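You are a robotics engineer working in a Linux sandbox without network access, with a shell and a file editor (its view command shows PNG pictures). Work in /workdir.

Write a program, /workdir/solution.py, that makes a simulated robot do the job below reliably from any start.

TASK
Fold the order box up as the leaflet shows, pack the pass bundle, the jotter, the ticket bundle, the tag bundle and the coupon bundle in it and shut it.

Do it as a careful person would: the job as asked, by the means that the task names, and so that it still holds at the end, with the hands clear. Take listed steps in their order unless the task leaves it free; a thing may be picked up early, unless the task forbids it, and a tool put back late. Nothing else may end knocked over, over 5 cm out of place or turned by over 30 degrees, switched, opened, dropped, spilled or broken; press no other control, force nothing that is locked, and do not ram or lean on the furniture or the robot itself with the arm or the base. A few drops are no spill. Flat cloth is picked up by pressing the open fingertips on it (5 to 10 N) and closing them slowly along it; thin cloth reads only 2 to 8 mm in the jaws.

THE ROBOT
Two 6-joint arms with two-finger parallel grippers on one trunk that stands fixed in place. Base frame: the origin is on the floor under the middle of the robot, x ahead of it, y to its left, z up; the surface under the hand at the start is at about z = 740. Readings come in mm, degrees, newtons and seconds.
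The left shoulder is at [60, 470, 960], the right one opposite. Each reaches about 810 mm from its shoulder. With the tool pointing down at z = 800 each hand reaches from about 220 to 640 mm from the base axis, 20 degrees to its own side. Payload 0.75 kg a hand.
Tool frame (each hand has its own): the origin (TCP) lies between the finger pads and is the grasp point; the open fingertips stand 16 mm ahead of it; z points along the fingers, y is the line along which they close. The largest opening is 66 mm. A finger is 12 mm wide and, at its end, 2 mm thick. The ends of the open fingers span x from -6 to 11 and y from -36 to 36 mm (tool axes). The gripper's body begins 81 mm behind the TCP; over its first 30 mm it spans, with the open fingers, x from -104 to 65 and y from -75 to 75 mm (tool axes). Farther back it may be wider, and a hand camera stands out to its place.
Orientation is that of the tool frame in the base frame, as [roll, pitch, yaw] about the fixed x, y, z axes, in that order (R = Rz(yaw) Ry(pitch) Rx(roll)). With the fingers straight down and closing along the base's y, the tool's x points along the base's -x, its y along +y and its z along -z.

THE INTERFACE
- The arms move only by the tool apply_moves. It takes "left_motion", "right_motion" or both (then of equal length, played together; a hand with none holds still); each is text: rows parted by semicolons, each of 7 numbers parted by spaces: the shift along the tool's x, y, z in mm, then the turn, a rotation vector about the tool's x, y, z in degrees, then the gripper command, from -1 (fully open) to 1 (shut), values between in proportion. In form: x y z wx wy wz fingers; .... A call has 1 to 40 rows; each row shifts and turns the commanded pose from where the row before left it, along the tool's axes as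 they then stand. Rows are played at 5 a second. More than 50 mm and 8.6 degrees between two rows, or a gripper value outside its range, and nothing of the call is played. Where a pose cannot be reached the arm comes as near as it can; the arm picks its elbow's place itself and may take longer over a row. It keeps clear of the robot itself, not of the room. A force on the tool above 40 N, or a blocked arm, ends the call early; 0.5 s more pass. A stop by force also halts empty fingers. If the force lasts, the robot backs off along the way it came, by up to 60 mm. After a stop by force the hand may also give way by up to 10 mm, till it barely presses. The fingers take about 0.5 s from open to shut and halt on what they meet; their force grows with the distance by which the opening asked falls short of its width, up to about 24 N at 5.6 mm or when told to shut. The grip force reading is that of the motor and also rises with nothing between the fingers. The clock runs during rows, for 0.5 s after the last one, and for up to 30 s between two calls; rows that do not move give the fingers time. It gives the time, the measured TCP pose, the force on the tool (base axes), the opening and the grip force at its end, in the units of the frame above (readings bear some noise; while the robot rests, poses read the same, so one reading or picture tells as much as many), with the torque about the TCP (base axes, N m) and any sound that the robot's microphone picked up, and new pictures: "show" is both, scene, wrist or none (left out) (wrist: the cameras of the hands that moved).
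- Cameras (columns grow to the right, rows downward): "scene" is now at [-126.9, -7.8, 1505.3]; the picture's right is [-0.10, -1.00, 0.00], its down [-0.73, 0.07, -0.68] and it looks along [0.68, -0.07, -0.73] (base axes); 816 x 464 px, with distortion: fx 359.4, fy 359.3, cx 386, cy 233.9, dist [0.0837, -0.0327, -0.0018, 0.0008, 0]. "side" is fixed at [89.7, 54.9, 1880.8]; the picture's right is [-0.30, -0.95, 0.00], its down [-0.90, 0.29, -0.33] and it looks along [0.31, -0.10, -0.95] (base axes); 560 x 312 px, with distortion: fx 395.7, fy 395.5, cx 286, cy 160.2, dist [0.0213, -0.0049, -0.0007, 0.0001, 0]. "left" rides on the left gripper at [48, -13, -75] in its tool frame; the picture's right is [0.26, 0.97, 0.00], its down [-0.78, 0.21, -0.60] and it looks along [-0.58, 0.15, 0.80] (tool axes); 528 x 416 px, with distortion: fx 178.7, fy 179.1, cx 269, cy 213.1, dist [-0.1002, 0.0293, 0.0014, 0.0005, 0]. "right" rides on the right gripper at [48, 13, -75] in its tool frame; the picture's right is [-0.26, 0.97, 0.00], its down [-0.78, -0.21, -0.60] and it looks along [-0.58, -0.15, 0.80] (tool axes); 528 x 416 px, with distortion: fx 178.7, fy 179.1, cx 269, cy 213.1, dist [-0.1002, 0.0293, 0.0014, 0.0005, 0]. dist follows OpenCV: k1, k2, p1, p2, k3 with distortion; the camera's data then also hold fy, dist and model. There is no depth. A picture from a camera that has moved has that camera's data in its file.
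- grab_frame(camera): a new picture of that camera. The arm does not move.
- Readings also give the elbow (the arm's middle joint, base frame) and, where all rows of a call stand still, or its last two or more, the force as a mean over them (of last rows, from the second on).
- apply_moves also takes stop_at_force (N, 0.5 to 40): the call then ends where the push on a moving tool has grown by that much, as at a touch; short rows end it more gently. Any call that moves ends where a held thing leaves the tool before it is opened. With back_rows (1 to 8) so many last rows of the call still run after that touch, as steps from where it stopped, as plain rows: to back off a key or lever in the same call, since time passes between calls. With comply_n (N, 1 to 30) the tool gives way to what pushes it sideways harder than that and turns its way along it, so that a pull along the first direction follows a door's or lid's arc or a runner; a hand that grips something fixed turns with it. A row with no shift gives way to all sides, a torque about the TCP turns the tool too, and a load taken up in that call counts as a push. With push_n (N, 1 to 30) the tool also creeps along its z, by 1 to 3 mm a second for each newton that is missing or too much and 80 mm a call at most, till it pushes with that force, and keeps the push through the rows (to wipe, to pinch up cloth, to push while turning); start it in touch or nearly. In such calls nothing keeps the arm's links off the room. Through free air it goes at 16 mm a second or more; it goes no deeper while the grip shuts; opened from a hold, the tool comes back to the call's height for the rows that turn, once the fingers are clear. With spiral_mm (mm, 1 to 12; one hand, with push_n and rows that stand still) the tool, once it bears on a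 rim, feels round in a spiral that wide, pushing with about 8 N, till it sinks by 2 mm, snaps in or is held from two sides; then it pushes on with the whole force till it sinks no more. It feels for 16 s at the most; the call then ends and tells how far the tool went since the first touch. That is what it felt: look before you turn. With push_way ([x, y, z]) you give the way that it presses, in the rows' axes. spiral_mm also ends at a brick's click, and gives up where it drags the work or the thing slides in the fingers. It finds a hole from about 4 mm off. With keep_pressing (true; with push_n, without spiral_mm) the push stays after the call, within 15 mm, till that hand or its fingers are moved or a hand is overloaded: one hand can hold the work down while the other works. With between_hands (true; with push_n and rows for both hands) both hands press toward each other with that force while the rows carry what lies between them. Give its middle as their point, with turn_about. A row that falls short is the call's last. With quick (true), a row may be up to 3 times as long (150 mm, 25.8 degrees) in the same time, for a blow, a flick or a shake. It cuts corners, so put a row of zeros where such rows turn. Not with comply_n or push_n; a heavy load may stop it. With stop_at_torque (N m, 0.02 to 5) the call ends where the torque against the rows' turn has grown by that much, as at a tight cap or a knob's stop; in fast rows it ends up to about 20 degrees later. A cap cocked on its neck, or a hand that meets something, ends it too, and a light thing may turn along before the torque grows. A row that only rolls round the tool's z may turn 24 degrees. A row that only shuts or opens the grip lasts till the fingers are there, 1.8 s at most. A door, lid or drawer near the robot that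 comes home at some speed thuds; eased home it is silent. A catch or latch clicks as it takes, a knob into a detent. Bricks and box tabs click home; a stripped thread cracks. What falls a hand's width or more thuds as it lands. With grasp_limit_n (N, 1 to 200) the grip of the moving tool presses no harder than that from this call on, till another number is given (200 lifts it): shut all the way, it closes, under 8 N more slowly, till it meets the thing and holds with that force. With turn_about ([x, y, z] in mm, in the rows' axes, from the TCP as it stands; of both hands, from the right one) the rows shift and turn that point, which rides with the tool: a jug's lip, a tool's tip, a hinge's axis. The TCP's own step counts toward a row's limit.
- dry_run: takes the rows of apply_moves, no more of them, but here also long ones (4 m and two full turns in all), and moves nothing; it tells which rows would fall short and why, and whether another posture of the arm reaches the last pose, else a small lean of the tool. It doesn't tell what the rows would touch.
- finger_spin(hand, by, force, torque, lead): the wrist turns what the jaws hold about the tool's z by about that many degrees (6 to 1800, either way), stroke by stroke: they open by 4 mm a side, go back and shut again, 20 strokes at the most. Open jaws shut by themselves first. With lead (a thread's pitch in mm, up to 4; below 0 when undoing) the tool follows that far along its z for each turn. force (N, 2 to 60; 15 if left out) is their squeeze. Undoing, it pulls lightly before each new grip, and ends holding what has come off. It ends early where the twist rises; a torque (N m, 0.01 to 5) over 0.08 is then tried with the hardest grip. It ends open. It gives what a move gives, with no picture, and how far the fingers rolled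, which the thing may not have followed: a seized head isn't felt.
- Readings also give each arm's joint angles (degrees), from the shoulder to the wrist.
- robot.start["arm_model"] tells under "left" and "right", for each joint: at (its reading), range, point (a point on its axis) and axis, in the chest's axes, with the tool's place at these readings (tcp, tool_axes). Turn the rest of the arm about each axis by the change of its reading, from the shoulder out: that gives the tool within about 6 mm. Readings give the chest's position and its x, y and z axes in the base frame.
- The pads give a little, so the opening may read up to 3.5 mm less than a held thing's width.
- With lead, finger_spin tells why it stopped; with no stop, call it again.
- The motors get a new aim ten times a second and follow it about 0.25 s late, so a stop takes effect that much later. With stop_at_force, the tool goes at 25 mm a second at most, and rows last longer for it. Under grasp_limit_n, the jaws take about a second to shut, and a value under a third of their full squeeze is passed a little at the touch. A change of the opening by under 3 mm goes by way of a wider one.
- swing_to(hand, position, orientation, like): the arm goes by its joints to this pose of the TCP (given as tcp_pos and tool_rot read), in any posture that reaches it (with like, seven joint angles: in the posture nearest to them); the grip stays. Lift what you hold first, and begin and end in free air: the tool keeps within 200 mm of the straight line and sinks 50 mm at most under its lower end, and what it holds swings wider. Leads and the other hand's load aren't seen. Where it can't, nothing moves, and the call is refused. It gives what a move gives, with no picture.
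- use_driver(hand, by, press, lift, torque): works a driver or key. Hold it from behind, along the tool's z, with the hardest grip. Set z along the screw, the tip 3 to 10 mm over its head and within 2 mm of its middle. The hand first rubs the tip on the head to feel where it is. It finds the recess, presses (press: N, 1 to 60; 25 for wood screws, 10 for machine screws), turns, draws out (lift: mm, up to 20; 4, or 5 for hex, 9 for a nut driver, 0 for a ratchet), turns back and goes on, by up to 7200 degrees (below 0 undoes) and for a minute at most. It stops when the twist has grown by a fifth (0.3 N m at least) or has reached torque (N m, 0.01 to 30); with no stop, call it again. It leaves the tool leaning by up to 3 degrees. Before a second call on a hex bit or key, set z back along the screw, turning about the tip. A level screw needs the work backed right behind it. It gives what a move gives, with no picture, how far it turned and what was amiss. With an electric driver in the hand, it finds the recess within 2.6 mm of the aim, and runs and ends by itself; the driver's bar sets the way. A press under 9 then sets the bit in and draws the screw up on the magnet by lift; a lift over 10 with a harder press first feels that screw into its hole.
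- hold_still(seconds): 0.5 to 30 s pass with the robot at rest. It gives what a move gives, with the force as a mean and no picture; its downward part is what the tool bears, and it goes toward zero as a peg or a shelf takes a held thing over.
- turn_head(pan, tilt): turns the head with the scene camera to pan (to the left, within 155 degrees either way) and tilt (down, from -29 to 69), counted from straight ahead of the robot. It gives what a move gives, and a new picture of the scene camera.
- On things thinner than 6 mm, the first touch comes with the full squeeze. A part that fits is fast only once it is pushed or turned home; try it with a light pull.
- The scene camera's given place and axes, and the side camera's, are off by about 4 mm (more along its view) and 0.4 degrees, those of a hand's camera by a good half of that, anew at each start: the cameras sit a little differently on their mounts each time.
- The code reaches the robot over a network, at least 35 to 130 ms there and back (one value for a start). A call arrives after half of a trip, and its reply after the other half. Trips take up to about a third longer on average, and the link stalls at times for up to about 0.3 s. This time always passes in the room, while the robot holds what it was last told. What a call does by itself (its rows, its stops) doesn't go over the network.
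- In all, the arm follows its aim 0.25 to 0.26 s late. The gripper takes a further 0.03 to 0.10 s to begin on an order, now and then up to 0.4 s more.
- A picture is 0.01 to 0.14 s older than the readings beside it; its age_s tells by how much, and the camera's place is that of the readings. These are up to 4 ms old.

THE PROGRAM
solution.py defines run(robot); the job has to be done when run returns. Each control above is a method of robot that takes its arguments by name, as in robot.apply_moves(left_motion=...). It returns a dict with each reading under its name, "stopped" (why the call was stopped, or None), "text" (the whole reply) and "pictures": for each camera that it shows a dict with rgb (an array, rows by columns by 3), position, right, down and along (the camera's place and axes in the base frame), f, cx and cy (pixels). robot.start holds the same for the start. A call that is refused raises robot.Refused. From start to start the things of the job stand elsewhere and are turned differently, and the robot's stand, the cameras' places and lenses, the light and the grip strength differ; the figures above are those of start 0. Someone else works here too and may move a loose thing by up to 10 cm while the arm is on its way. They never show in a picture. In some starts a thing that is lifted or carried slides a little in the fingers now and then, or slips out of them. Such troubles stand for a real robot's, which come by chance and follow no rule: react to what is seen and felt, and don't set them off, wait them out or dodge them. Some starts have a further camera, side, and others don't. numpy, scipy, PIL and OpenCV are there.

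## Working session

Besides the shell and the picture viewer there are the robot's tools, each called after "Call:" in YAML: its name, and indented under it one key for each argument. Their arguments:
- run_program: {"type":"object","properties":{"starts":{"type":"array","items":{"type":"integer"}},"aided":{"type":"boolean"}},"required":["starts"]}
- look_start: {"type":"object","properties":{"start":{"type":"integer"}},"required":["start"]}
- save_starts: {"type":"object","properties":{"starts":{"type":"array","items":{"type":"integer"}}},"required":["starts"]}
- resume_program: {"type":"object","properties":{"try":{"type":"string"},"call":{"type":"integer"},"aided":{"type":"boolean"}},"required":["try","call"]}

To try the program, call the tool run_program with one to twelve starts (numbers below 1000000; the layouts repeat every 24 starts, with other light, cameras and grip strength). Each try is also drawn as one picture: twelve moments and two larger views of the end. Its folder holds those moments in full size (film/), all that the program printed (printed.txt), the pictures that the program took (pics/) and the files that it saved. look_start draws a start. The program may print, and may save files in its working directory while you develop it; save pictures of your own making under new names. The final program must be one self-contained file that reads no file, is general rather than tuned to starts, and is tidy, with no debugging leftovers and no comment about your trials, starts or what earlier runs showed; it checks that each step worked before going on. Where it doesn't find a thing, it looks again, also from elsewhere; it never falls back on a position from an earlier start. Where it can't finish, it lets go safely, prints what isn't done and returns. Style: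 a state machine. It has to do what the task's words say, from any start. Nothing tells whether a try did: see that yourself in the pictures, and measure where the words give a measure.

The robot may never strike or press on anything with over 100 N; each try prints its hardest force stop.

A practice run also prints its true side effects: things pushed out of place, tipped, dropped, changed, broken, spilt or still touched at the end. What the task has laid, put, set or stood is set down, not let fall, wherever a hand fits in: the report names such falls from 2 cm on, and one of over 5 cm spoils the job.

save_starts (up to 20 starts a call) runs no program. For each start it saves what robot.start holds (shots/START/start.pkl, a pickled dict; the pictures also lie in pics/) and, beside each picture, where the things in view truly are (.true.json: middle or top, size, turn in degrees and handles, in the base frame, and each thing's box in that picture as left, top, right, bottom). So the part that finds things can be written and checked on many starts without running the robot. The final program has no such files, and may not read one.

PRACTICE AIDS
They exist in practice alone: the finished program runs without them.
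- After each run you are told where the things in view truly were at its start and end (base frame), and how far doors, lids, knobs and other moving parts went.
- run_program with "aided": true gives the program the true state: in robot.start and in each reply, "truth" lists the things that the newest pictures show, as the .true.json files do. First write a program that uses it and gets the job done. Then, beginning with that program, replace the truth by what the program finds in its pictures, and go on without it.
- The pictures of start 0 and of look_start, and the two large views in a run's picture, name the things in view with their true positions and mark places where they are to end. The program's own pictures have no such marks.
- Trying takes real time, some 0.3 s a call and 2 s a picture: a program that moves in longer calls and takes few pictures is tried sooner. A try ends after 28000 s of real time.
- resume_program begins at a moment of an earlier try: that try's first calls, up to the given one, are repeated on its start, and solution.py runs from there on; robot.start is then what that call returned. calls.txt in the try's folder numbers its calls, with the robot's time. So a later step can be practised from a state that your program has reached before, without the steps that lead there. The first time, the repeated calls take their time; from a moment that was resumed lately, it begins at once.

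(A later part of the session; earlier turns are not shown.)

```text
truly, at the start (base frame, mm): order box middle [396.0, 129.0, 741.0], turned -156.0 degrees; pass bundle middle [280.0, 387.0, 748.0], turned 17.0 degrees; order box inside top [396.0, 128.0, 743.0], turned -156.0 degrees; jotter middle [457.0, 434.0, 748.0], turned -136.0 degrees; ticket bundle middle [475.0, -329.0, 748.0], turned 22.0 degrees; tag bundle middle [335.0, -487.0, 748.0], turned -35.0 degrees; coupon bundle middle [631.0, -307.0, 748.0], turned 104.0 degrees; order box right lid wing middle [388.0, -129.0, 741.0], turned to 0.0 degrees (shut 90.0, open 0.0); order box lid flap middle [533.0, -179.0, 741.0], turned to 0.0 degrees (shut 90.0, open 0.0); order box right side middle [284.0, 80.0, 741.0], turned to 0.0 degrees (shut 90.0, open 0.0); order box lid middle [489.0, -80.0, 741.0], turned to 0.0 degrees (shut 90.0, open 0.0); order box right front ear middle [236.0, 187.0, 741.0], turned to -0.0 degrees (shut 90.0, open 0.0); order box front wall middle [348.0, 236.0, 741.0], turned to -0.0 degrees (shut 90.0, open 0.0); order box wall top middle [336.0, 263.0, 741.0], turned to -0.0 degrees (shut 90.0, open 0.0); order box right back ear middle [332.0, -27.0, 741.0], turned to 0.0 degrees (shut 90.0, open 0.0); order box back wall middle [443.0, 22.0, 741.0], turned to -0.0 degrees (shut 90.0, open 0.0)
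truly, at the end (base frame, mm): order box middle [410.0, 10.0, 741.0], turned -173.0 degrees; pass bundle middle [447.0, 34.0, 751.0], turned -84.0 degrees; order box inside top [410.0, 9.0, 743.0], turned -173.0 degrees; jotter middle [447.0, 34.0, 767.0], turned 100.0 degrees; ticket bundle middle [364.0, 23.0, 751.0], turned -83.0 degrees; tag bundle middle [364.0, 23.0, 767.0], turned -84.0 degrees; coupon bundle middle [411.0, -49.0, 751.0], turned 8.0 degrees; order box wall top middle [400.0, 98.0, 792.0], turned to 94.4 degrees (shut 90.0, open 0.0); order box front wall middle [399.0, 102.0, 767.0], turned to 89.5 degrees (shut 90.0, open 0.0); order box right front ear middle [333.0, 90.0, 767.0], turned to 89.6 degrees (shut 90.0, open 0.0); order box inner wall middle [400.0, 95.0, 767.0], turned to 84.8 degrees (shut 90.0, open 0.0); order box right back ear middle [352.0, -85.0, 767.0], turned to 89.5 degrees (shut 90.0, open 0.0); order box lid flap middle [401.0, 90.0, 765.0], turned to 85.1 degrees (shut 90.0, open 0.0); order box left front ear middle [466.0, 106.0, 767.0], turned to 89.6 degrees (shut 90.0, open 0.0); order box back wall middle [421.0, -82.0, 767.0], turned to 87.6 degrees (shut 90.0, open 0.0)
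truly, parts that move: order box right lid wing turns from 90 (shut) to 0 (open) degrees: 0 at the start, 0 to 150.4 on the way, 88 at the end; order box lid flap turns from 90 (shut) to 0 (open) degrees: 0 at the start, -35.9 to 99.8 on the way, 85.1 at the end; order box right side turns from 90 (shut) to 0 (open) degrees: 0 at the start, 0 to 157.1 on the way, 89.7 at the end; order box lid turns from 90 (shut) to 0 (open) degrees: 0 at the start, -0.2 to 94.5 on the way, 94.5 at the end; order box right front ear turns from 90 (shut) to 0 (open) degrees: -0 at the start, -66.2 to 147.7 on the way, 89.6 at the end; order box front wall turns from 90 (shut) to 0 (open) degrees: -0 at the start, -0.2 to 90.6 on the way, 89.5 at the end; order box wall top turns from 90 (shut) to 0 (open) degrees: -0 at the start, -0 to 107.9 on the way, 94.4 at the end; order box right back ear turns from 90 (shut) to 0 (open) degrees: 0 at the start, -66.2 to 138.7 on the way, 89.5 at the end

start 110: the program ran to its end; ended at 368 s after 253 calls; force stops 0; side effects: none; picture: runs/092_start110/film.png
truly, at the start (base frame, mm): order box middle [349.0, 162.0, 741.0], turned -174.0 degrees; pass bundle middle [260.0, 431.0, 748.0], turned 115.0 degrees; order box inside top [349.0, 160.0, 743.0], turned -174.0 degrees; jotter middle [567.0, 387.0, 748.0], turned 113.0 degrees; ticket bundle middle [351.0, -279.0, 748.0], turned 145.0 degrees; tag bundle middle [445.0, -409.0, 748.0], turned 76.0 degrees; coupon bundle middle [625.0, -249.0, 748.0], turned 113.0 degrees; order box front wall middle [336.0, 278.0, 741.0], turned to -0.0 degrees (shut 90.0, open 0.0); order box wall top middle [333.0, 307.0, 741.0], turned to -0.0 degrees (shut 90.0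, open 0.0); order box left side middle [471.0, 175.0, 741.0], turned to 0.0 degrees (shut 90.0, open 0.0); order box left front ear middle [458.0, 292.0, 741.0], turned to -0.0 degrees (shut 90.0, open 0.0); order box inner wall middle [330.0, 335.0, 741.0], turned to -0.0 degrees (shut 90.0, open 0.0); order box lid middle [374.0, -66.0, 741.0], turned to 0.0 degrees (shut 90.0, open 0.0); order box right side middle [228.0, 148.0, 741.0], turned to 0.0 degrees (shut 90.0, open 0.0); order box right lid wing middle [263.0, -82.0, 741.0], turned to 0.0 degrees (shut 90.0, open 0.0); order box right front ear middle [215.0, 265.0, 741.0], turned to -0.0 degrees (shut 90.0, open 0.0)
truly, at the end (base frame, mm): order box middle [403.0, 33.0, 741.0], turned -177.0 degrees; pass bundle middle [260.0, 431.0, 748.0], turned 115.0 degrees; order box inside top [403.0, 32.0, 743.0], turned -177.0 degrees; jotter middle [567.0, 387.0, 748.0], turned 113.0 degrees; ticket bundle middle [317.0, -436.0, 748.0], turned -172.0 degrees; tag bundle middle [435.0, -436.0, 748.0], turned 5.0 degrees; coupon bundle middle [625.0, -249.0, 748.0], turned 113.0 degrees; order box lid flap middle [422.0, -303.0, 742.0], turned to 0.4 degrees (shut 90.0, open 0.0); order box right lid wing middle [304.0, -205.0, 742.0], turned to 0.4 degrees (shut 90.0, open 0.0); order box inner wall middle [392.0, 208.0, 742.0], turned to -0.1 degrees (shut 90.0, open 0.0); order box wall top middle [394.0, 179.0, 742.0], turned to 0.6 degrees (shut 90.0, open 0.0); order box lid middle [416.0, -196.0, 742.0], turned to -0.0 degrees (shut 90.0, open 0.0); order box right front ear middle [290.0, 143.0, 767.0], turned to -16.5 degrees (shut 90.0, open 0.0); order box front wall middle [396.0, 150.0, 742.0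], turned to 0.2 degrees (shut 90.0, open 0.0); order box left lid wing middle [528.0, -192.0, 742.0], turned to 0.3 degrees (shut 90.0, open 0.0); order box right back ear middle [304.0, -88.0, 767.0], turned to -16.8 degrees (shut 90.0, open 0.0)
truly, parts that move: order box front wall turns from 90 (shut) to 0 (open) degrees: -0 at the start, -0.1 to 0.6 on the way, 0.2 at the end; order box wall top turns from 90 (shut) to 0 (open) degrees: -0 at the start, -0 to 0.6 on the way, 0.6 at the end; order box left side turns from 90 (shut) to 0 (open) degrees: 0 at the start, 0 to 0.3 on the way, 0.3 at the end; order box left front ear turns from 90 (shut) to 0 (open) degrees: -0 at the start, -0 to 1.4 on the way, 1 at the end; order box inner wall turns from 90 (shut) to 0 (open) degrees: -0 at the start, -0.1 to -0 on the way, -0.1 at the end; order box lid turns from 90 (shut) to 0 (open) degrees: 0 at the start, -0.3 to 0.1 on the way, -0 at the end; order box right side turns from 90 (shut) to 0 (open) degrees: 0 at the start, 0 to 150.5 on the way, 87.7 at the end; order box right lid wing turns from 90 (shut) to 0 (open) degrees: 0 at the start, 0 to 0.4 on the way, 0.4 at the end
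Not done: raise the far side wall; turn in ear 1; turn in ear 2; turn in ear 3; turn in ear 4; crease the front wall's top; lock the front wall; raise the back wall; turn in the near wing; turn in the far wing; turn in the lid's flap; pack the pass bundle; pack the jotter; pack the ticket bundle; pack the tag bundle; pack the coupon bundle; shut the lid | last trouble: None

start 111: the program ran to its end; ended at 1066 s after 509 calls; force stops 0; side effects: none; picture: runs/092_start111/film.png
truly, at the start (base frame, mm): order box middle [465.0, 72.0, 741.0], turned -175.0 degrees; pass bundle middle [376.0, 459.0, 748.0], turned 115.0 degrees; order box inside top [465.0, 70.0, 743.0], turned -175.0 degrees; jotter middle [515.0, 382.0, 748.0], turned -151.0 degrees; ticket bundle middle [559.0, -406.0, 748.0], turned -77.0 degrees; tag bundle middle [312.0, -468.0, 748.0], turned 70.0 degrees; coupon bundle middle [345.0, -328.0, 748.0], turned 119.0 degrees; order box right lid wing middle [375.0, -170.0, 741.0], turned to 0.0 degrees (shut 90.0, open 0.0); order box right side middle [343.0, 60.0, 741.0], turned to 0.0 degrees (shut 90.0, open 0.0); order box lid flap middle [496.0, -263.0, 741.0], turned to 0.0 degrees (shut 90.0, open 0.0); order box right front ear middle [332.0, 177.0, 741.0], turned to -0.0 degrees (shut 90.0, open 0.0); order box lid middle [486.0, -156.0, 741.0], turned to 0.0 degrees (shut 90.0, open 0.0); order box front wall middle [454.0, 189.0, 741.0], turned to -0.0 degrees (shut 90.0, open 0.0); order box right back ear middle [354.0, -56.0, 741.0], turned to 0.0 degrees (shut 90.0, open 0.0); order box wall top middle [451.0, 217.0, 741.0], turned to -0.0 degrees (shut 90.0, open 0.0); order box back wall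 middle [476.0, -45.0, 741.0], turned to -0.0 degrees (shut 90.0, open 0.0)
truly, at the end (base frame, mm): order box middle [415.0, 8.0, 741.0], turned -173.0 degrees; pass bundle middle [453.0, 31.0, 751.0], turned -83.0 degrees; order box inside top [415.0, 6.0, 743.0], turned -173.0 degrees; jotter middle [453.0, 33.0, 767.0], turned 94.0 degrees; ticket bundle middle [370.0, 20.0, 751.0], turned -83.0 degrees; tag bundle middle [370.0, 25.0, 767.0], turned 97.0 degrees; coupon bundle middle [416.0, -53.0, 751.0], turned 6.0 degrees; order box wall top middle [405.0, 96.0, 792.0], turned to 94.9 degrees (shut 90.0, open 0.0); order box front wall middle [404.0, 99.0, 767.0], turned to 89.5 degrees (shut 90.0, open 0.0); order box right front ear middle [338.0, 88.0, 767.0], turned to 89.6 degrees (shut 90.0, open 0.0); order box inner wall middle [405.0, 92.0, 767.0], turned to 84.3 degrees (shut 90.0, open 0.0); order box lid flap middle [406.0, 88.0, 766.0], turned to 85.5 degrees (shut 90.0, open 0.0); order box right back ear middle [357.0, -88.0, 767.0], turned to 89.5 degrees (shut 90.0, open 0.0); order box left front ear middle [472.0, 104.0, 767.0], turned to 89.6 degrees (shut 90.0, open 0.0); order box back wall middle [425.0, -84.0, 767.0], turned to 87.6 degrees (shut 90.0, open 0.0)
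truly, parts that move: order box right lid wing turns from 90 (shut) to 0 (open) degrees: 0 at the start, -0.1 to 152.2 on the way, 88.3 at the end; order box right side turns from 90 (shut) to 0 (open) degrees: 0 at the start, 0 to 150.2 on the way, 89.8 at the end; order box lid flap turns from 90 (shut) to 0 (open) degrees: 0 at the start, -35.9 to 95.8 on the way, 85.5 at the end; order box right front ear turns from 90 (shut) to 0 (open) degrees: -0 at the start, -36.2 to 147.9 on the way, 89.6 at the end; order box lid turns from 90 (shut) to 0 (open) degrees: 0 at the start, -0.1 to 94.2 on the way, 94.2 at the end; order box front wall turns from 90 (shut) to 0 (open) degrees: -0 at the start, -0.2 to 90.7 on the way, 89.5 at the end; order box right back ear turns from 90 (shut) to 0 (open) degrees: 0 at the start, -36.7 to 137.5 on the way, 89.5 at the end; order box wall top turns from 90 (shut) to 0 (open) degrees: -0 at the start, -0 to 124.1 on the way, 94.9 at the end
```

```bash
cd /workdir && cp solution.py dev/final_092.py && cp -r src dev/src_092 && ls runs/092_start106 runs/092_start106/film && cat runs/092_start106/printed.txt && wc -l src/*
```

```text
runs/092_start106:
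calls.txt
film
film.png
pics
printed.txt
solution.py

runs/092_start106/film:
00_0s.png
01_101s.png
02_213s.png
03_410s.png
04_477s.png
05_577s.png
06_676s.png
07_736s.png
08_763s.png
09_798s.png
10_824s.png
11_848s.png
Not done: raise the back wall; turn in the near wing; turn in the far wing; turn in the lid's flap; pack the pass bundle; pack the jotter; pack the ticket bundle; pack the tag bundle; pack the coupon bundle; shut the lid | last trouble: the box is not to be seen as it should be
     6 src/0_head.txt
   104 src/a_geom.py
   100 src/b_box.py
   288 src/c_vision.py
    81 src/c_wbundles.py
   200 src/d_arm.py
   163 src/e_plan.py
   197 src/f_steps.py
   326 src/g_fold.py
   295 src/g_pack.py
   191 src/h_lid.py
   176 src/i_job.py
  2127 total
```

```bash
cd /workdir && cat src/h_lid* src/i_job*
```

```text
# ------------------------------------------------------------------- the lid
# A step of the fingertips behind the lid: the back wall's angle, the lid's angle, the distance
# from the lid's hinge, and the forces into the lid and along it.

RAISING = [(45, 0, 160, 0, 0), (70, 0, 140, 1, 0), (88, 0, 90, 1, 0), (90, 18, 85, 3, 1)]
SHUTTING = [(75, 0, 125, 1, 0), (90, 0, 85, 3, 0), (90, 15, 85, 3, 1), (90, 30, 80, 2, 1.5), (90, 45, 80, 2, 1.5),
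            (90, 58, 80, 2, 1.5)]
SHUT = {"back": 88, "lid": 92, "flap": 88}

# A rim of the lid: where the fingertips take it, how they may be pitched, and how far the lid may be tipped meanwhile.
Rim = namedtuple("Rim", "spot pitches rises")
RIMS = {("wing", NEAR): Rim((-WING_X - 29, LID_Y - 136), (27, 22, 32), (0, 12, 24)),
        ("wing", FAR): Rim((WING_X + 29, LID_Y - 136), (-27, -22, -32), (0, 12, 24)),
        "flap": Rim((0, FLAP_Y - 12), (0, 15, -15), (0, -6, -12))}


def lid_point(rig, back, lid, x, along, depth):
    """A point of the lid at these crease angles: so far from its hinge and so far off its inner face."""
    hinge = vec(x, -WALL_Y, CARD / 2) + rx(-back) @ vec(0, LID_Y + WALL_Y, 0)
    return box_point(rig, *(hinge + rx(-back - lid) @ vec(0, -along, depth)))


def tray_holds(rig):
    """Ways for the left hand to hold the empty tray down, clear of the lid that comes up."""
    lid = lid_spheres(rig.estimate.supposing({"back": 80, "lid": 42}))
    ways = [(cost, [at_tip(pose.tip(), pose.axes @ rz(roll), 30, 0, pose.force)])
            for cost, (pose, _) in holds(rig, "left", [(0, 0, 25), (2, 0, 35)]) for roll in (0, 180, 45, -45)]
    return [(cost + max(30 - gap_between(spheres_of(poses), lid), 0), poses) for cost, poses in ways]


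def astride(rig, name, creases, spot, direction, flip, gap):
    """The fingers astride a panel at these crease angles; their spot and direction are those in its flat drawing."""
    axes, origin = rig.estimate.supposing(creases).frames()[name]
    y, z = flip * UP, unit(vec(*direction, 0))
    return at_tip(origin + axes @ vec(*spot, 0), axes @ np.array([np.cross(y, z), y, z]).T, gap)


def lid_lifts(rig):
    """Ways to get a finger under the flap's edge, take the flap and swing lid and back wall up by it."""
    box, low = box_axes(rig), np.clip(0.3 * rig.estimate.angle("flap"), 2, 4.5)

    def way(flip, x):
        def scoop(y, z, lean):
            axes = box @ rx(lean) @ pointing((0, flip, 0))
            return at_tip(box_point(rig, x, FLAP_END + y, z), axes, 56, -flip)

        def grip(back, lid, flap, gap=0, pull=0):
            pose = astride(rig, "flap", dict(zip(SHUT, (back, lid, flap))), (x, FLAP_END + 24), (0, 1), flip, gap)
            return pose.but(force=-pull * pose.axes[:, 2])
        return [scoop(-7, low, 33), scoop(7, low, 33), scoop(15, 14, 40), scoop(26, 40, 48),
                grip(12, 10, 18, 12), grip(12, 10, 18), *[grip(back, 14, 10, pull=2) for back in np.linspace(20, 58, 6)],
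                grip(40, 10, 10), grip(22, 8, 10), grip(22, 8, 10, 36)]

    return [(abs(x) / 10, way(flip, x)) for flip in (1, -1) for x in (0, 30, -30)]


def lift_lid(rig):
    """Bend the back wall up far enough to get the fingertips under the lid."""
    ways = choose(rig, {"right": lid_lifts(rig), "left": tray_holds(rig)})
    poses = ways["right"]
    take_places(rig, ways, {"right": 25, "left": 25})
    rig.outcomes = [dict(zip(SHUT, angles)) for angles in ((20, 8, 10), (5, 15, 15), (0, 0, 20), (0, 0, 5))]
    rig.pinches = 0
    rig.move({"right": poses[1:4]}, speed=5)
    probe(rig, ("scene",), "scooped")
    rig.move({"right": poses[4:6]}, speed=8, wait=2)
    probe(rig, ("scene",), "gripped")
    check_card(rig, "right", "the flap")
    rig.move({"right": poses[6:-3]}, speed=10, wait=20)
    probe(rig, ("scene",), "lid lifted")
    rig.move({"right": poses[-3:-1]}, speed=10)
    release(rig, "right", poses[-1], withdrawn(poses[-1], 60))
    let_go(rig, "left")


def rim_turns(rig, name, peak):
    """Ways to take a wing or the flap of the raised lid between the fingers and turn it about its crease."""
    rim, aim = RIMS[name], FOLDS[name].aim
    back, lid, start = (rig.estimate.angle(crease) for crease in ("back", "lid", name))

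    def way(flip, pitch, rise):
        def pose(angle, rise=0, gap=0):
            creases = {"back": back + rise * 0.6, "lid": lid + rise * 0.4, name: angle}
            return astride(rig, name, creases, rim.spot, (np.sin(pitch * RAD), np.cos(pitch * RAD)), flip, gap)
        first = pose(start, 0, 52)
        return [withdrawn(first, 45), first, pose(start), *[pose(angle, rise) for angle in np.linspace(start, peak, 20)],
                pose((peak + aim) / 2, rise), pose(aim), pose(aim, 0, 26)]

    return [(abs(pitch - rim.pitches[0]) / 2 + abs(rise) / 5, way(flip, pitch, rise))
            for flip in (1, -1) for pitch in rim.pitches for rise in rim.rises]


def turn_rim(rig, name):
    """Turn a wing or the flap in beyond its angle and hold it there till the crease has set."""
    def expect(*angles):
        rig.outcomes = [{**others, name: angle} for angle in angles]

    aim, peak = FOLDS[name].aim, overbend(rig, name)
    others = {"back": rig.estimate.angle("back"), "lid": rig.estimate.angle("lid"), "flap": 0}
    ways = choose(rig, {"right": rim_turns(rig, name, peak), "left": tray_holds(rig)})
    _, first, grip, *turning, halfway, home, opened = ways["right"]
    take_places(rig, ways, {"right": 10, "left": 25})
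    rig.trim("right", UP)
    expect(rig.estimate.angle(name), 0, aim / 2, aim, -30)
    rig.move({"right": [first, grip]}, speed=6, wait=2)
    check_card(rig, "right", "the lid's rim")
    probe(rig, ("scene", "left"), "rim gripped")
    rig.move({"right": turning}, spin=7, wait=30)
    probe(rig, ("scene", "left"), "rim turned to %d" % peak)
    check_card(rig, "right", "the lid's rim")
    expect(aim, 0)
    rig.peaks[name] = peak
    rig.move({"right": [halfway, home]}, spin=7)
    release(rig, "right", opened, withdrawn(opened, 55))
    let_go(rig, "left")


def lid_pushes(rig, steps):
    """Ways to come in behind the lid and follow its outer face with the fingertips through the steps still to go."""
    box, back, lid = box_axes(rig), rig.estimate.angle("back"), rig.estimate.angle("lid")
    steps = [step for step in steps[:-1] if step[0] + step[1] > back + lid] + steps[-1:]

    def way(swivel, last):
        def pose(back, lid, along, push=0, drag=0):
            axes = box @ leaning(90 - swivel * max(lid, 0) / 90, np.interp(back + lid, (105, 165), (55, last)))
            force = box @ rx(-back - lid) @ vec(0, -drag, push)
            return at_tip(lid_point(rig, back, lid, 0, along, -CARD / 2 - 4), axes, 50, 0, force)
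        behind = pose(back, lid - 14, steps[0][2] + 5)
        return [withdrawn(behind, 70), behind] + [pose(*step) for step in steps]

    return [(abs(last - 30) / 10 + swivel / 20, way(swivel, last)) for swivel in (0, 15, 30) for last in (20, 30, 40)]


def push_back_up(rig):
    """Push the back wall upright against the ears and hold it there till its crease has set."""
    ways = choose(rig, {"right": lid_pushes(rig, RAISING), "left": tray_holds(rig)}, {"back": 80, "lid": 42})
    poses = ways["right"]
    take_places(rig, ways, {"right": 0, "left": 25})
    rig.outcomes = [{"back": back, "lid": lid} for back, lid in ((46, 18), (46, 0), (20, 20))]
    rig.move({"right": poses[1:]}, speed=9)
    probe(rig, ("scene",), "lid pushed")
    upright = at_tip(lid_point(rig, 90, 0, 0, 12, -CARD / 2 - 3), poses[-1].axes, 50, 0, box_axes(rig) @ vec(0, 5, 0))
    rig.move({"right": [upright]}, speed=7, wait=10)
    probe(rig, ("scene",), "back upright")
    rig.move({"right": [upright.but(box_axes(rig) @ vec(0, -190, 40), force=(0, 0, 0))]}, speed=10)
    let_go(rig, "left")


def shut_lid(rig, tuck_at=70):
    """Push the lid over while the left hand braces the tray, tuck the flap in behind the front wall and push on."""
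    box, flap = box_axes(rig), rig.estimate.angle("flap")
    steps = SHUTTING + [(90, tuck_at, 80, 2, 1.5), (90, 81, 80, 3, 1.5), (90, 91, 85, 6, 2)]
    *over, entered, home = choose(rig, {"right": lid_pushes(rig, steps)}, SHUT)["right"]

    def before(y, z):
        return at_tip(box_point(rig, 0, y, z), box @ leaning(-90, 50), 56)

    def on_flap(lid, angle, along, push):
        axes = box @ rx(-90 - lid - angle)
        point = lid_point(rig, 90, lid, 0, LID_Y - FLAP_Y, 0) + axes @ vec(0, -along, -4)
        return at_tip(point, before(0, 0).axes, 56, 0, axes @ vec(0, 0, push))

    take_places(rig, {"right": over, "left": [before(WALL_Y + 20, 40)]}, {"right": 0})
    rig.outcomes = [SHUT, *[dict(zip(SHUT, angles)) for angles in ((88, 80, 92), (83, 60, flap), (83, 60, 0), (50, 50, flap))]]
    rig.move({"left": [before(WALL_Y + 6, 40)]}, speed=5)
    rig.move({"right": over[1:]}, speed=6)
    probe(rig, ("scene",), "lid over")
    start = min(flap - 20, 45)
    rig.move({"left": [before(125, 45), before(135, 110), on_flap(tuck_at, start, 33, 0)]}, speed=10)
    rig.move({"left": [on_flap(tuck_at, angle, 33, max(angle - flap, 0) / 10) for angle in np.linspace(start, 104, 6)]}, speed=4)
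    probe(rig, ("scene",), "tucked")
    rig.move({"left": [on_flap(81, 98, 17, 5)], "right": [entered]}, speed=3)
    probe(rig, ("scene",), "entered")
    rig.move({"left": [before(115, 75)]}, speed=8)
    rig.move({"right": [home]}, speed=3, wait=2)
    say("  home", rig.shortfall("right") @ box, rig.reply["right_wrist_force"])
    probe(rig, ("scene",), "home")
    rig.move({"right": [hover(home, 0), hover(home, 90)]}, speed=8)


def press_lid(rig):
    """Push a lid home whose flap is already in behind the front wall."""
    poses = choose(rig, {"right": lid_pushes(rig, [(90, 91, 110, 8, 2)])}, SHUT)["right"]
    take_places(rig, {"right": poses}, {"right": 0})
    rig.outcomes = [SHUT, {name: rig.estimate.angle(name) for name in SHUT}]
    rig.move({"right": poses[1:]}, speed=4, wait=2)
    rig.move({"right": [hover(poses[-1], 0), hover(poses[-1], 90)]}, speed=8)


# -------------------------------------------------------- the state machine

SIDES_PLACE, EARS_PLACE, LID_PLACE = vec(412, 35, 0), vec(395, 5, 0), vec(385, 12, -8)
PACKING_PLACE, SHUTTING_PLACE = vec(355, 0, 85), vec(410, 10, 5)

# A stage has a place for the box, a test of what has been seen, and a step that is repeated till the test holds.
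Stage = namedtuple("Stage", "title place focus done step tries")


def fold_stage(title, name, place):
    def step(rig):
        (fold_over if edge_is_up(rig, name) else pinch_up)(rig, name)
    return Stage(title, place, 0, lambda rig: raised(rig, name) > FOLDS[name].least, step, 10)


def ear_stage(title, name):
    return Stage(title, EARS_PLACE, 0, lambda rig: name in rig.peaks, lambda rig: turn_ear(rig, name), 6)


def front_stage():
    def step(rig):
        (lock_front if rig.estimate.angle("front") > 17 else lift_front)(rig)

    def done(rig):
        locked = rig.estimate.angle("front") > UPRIGHT and rig.clicks >= 2
        if locked:
            rig.estimate.take(rig.estimate.supposing(FRONT_SHUT)).settle()
        return locked
    return Stage("lock the front wall", EARS_PLACE, 0, done, step, 8)


def back_stage():
    def step(rig):
        if lid_slope(rig) > 18:
            push_back_up(rig)
        elif edge_is_up(rig, "flap"):
            lift_lid(rig)
        else:
            pinch_up(rig, "flap")
    return Stage("raise the back wall", LID_PLACE, -100, lambda rig: rig.estimate.angle("back") > 34, step, 14)


def rim_stage(title, name):
    return Stage(title, LID_PLACE, -100, lambda rig: rig.estimate.angle(name) > FOLDS[name].least,
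                 lambda rig: turn_rim(rig, name), 6)


def pack_stage(name):
    def done(rig):
        bundle, target = rig.bundles.get(name), berth(rig, name)
        x, y, yaw = (bundle.place - target.place) @ box_axes(rig) if bundle else (99, 99, 0)
        if abs(x) < BERTHS[name][4] and abs(y) < 10 and abs(wrap(yaw, 180)) < 9:
            rig.packed.append(name)
        return name in rig.packed

    def step(rig):
        rig.bundles.update({packed: berth(rig, packed) for packed in rig.packed})
        find_bundles(rig, [name])
        move_bundle(rig, name, berth(rig, name))
        return "decide"
    return Stage("pack the " + name, PACKING_PLACE, 0, done, step, 12)


STAGES = [
    fold_stage("raise the near side wall", ("side", NEAR), SIDES_PLACE),
    fold_stage("raise the far side wall", ("side", FAR), SIDES_PLACE),
    *[ear_stage("turn in ear %d" % number, name) for number, name in enumerate(EARS, 1)],
    fold_stage("crease the front wall's top", "top", EARS_PLACE),
    front_stage(),
    back_stage(),
    rim_stage("turn in the near wing", ("wing", NEAR)),
    rim_stage("turn in the far wing", ("wing", FAR)),
    rim_stage("turn in the lid's flap", "flap"),
    *[pack_stage(name) for name in BUNDLES],
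    Stage("shut the lid", SHUTTING_PLACE, 0, lambda rig: lid_slope(rig) > 177,
          lambda rig: (press_lid if lid_slope(rig) > 168 else shut_lid)(rig), 5),
]


class Job:
    """Each state is a method that gives the name of the next state; trouble leads to "recover"."""

    def __init__(self, rig):
        self.rig = rig
        self.stages = list(STAGES)
        self.calibrated = False
        self.tries = Counter()
        self.trouble = None

    def run(self, state="survey"):
        while state != "end":
            try:
                state = getattr(self, state)()
            except Exception as trouble:
                say("  TROUBLE", self.rig.robot.n, state, trouble if isinstance(trouble, Trouble) else traceback.format_exc()[-700:])
                self.trouble = trouble
                state = "recover" if self.may_try("recover", 8) else "give_up"

    def may_try(self, what, limit):
        self.tries[what] += 1
        return self.tries[what] <= limit

    def survey(self):
        for hand in HANDS:
            self.rig.swing(hand, rest_pose(hand))
        search_box(self.rig)
        calibrate(self.rig)
        self.calibrated = True
        mark(self.rig, "cal", len(self.stages))
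        return "decide"

    def decide(self):
        while self.stages and self.stages[0].done(self.rig):
            mark(self.rig, self.stages[0].title, len(self.stages) - 1)
            del self.stages[0]
            self.tries.clear()
            self.trouble = None
        if not self.stages:
            return "finish"
        self.rig.focus = self.stages[0].focus
        off = abs(self.stages[0].place - self.rig.estimate.x[PLACE])
        allowed = (5, 5, 2) if isinstance(self.trouble, Cramped) else (14, 16, 5)
        return "clear" if (off > allowed).any() else "work"

    def clear(self):
        """Put a bundle that lies in the box's way aside."""
        rig = self.rig
        loose = [name for name in BUNDLES if name not in rig.packed]
        find_bundles(rig, loose)
        swept = swept_by(rig, [stage.place for stage in self.stages[:-len(BUNDLES) - 1] or self.stages[:1]])
        in_way = [name for name in loose if rig.bundles[name].distance(swept) < CLEARANCE]
        if not in_way:
            return "slide"
        if not self.may_try("clear", 20):
            return "give_up"
        move_bundle(rig, in_way[0], parking_place(rig, in_way[0], swept))
        return "clear"

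    def slide(self):
        if not self.may_try("slide", 6):
            return "give_up"
        self.trouble = None
        (drag_box if lid_slope(self.rig) > 15 else slide_box)(self.rig, self.stages[0].place)
        return "inspect"

    def work(self):
        stage = self.stages[0]
        if not self.may_try("work", stage.tries):
            return "give_up"
        return stage.step(self.rig) or "inspect"

    def inspect(self):
        inspect(self.rig)
        return "decide"

    def recover(self):
        back_off(self.rig)
        return "inspect" if self.calibrated else "survey"

    def finish(self):
        rest(self.rig)
        return "end"

    def give_up(self):
        print("Not done:", "; ".join(stage.title for stage in self.stages), "| last trouble:", self.trouble)
        say("GIVE UP")
        for way_out in (back_off, rest):
            try:
                way_out(self.rig)
            except Exception as trouble:
                print("The hands could not be taken clear:", trouble)
        return "end"


def run(robot):
    Job(Rig(robot)).run()
```

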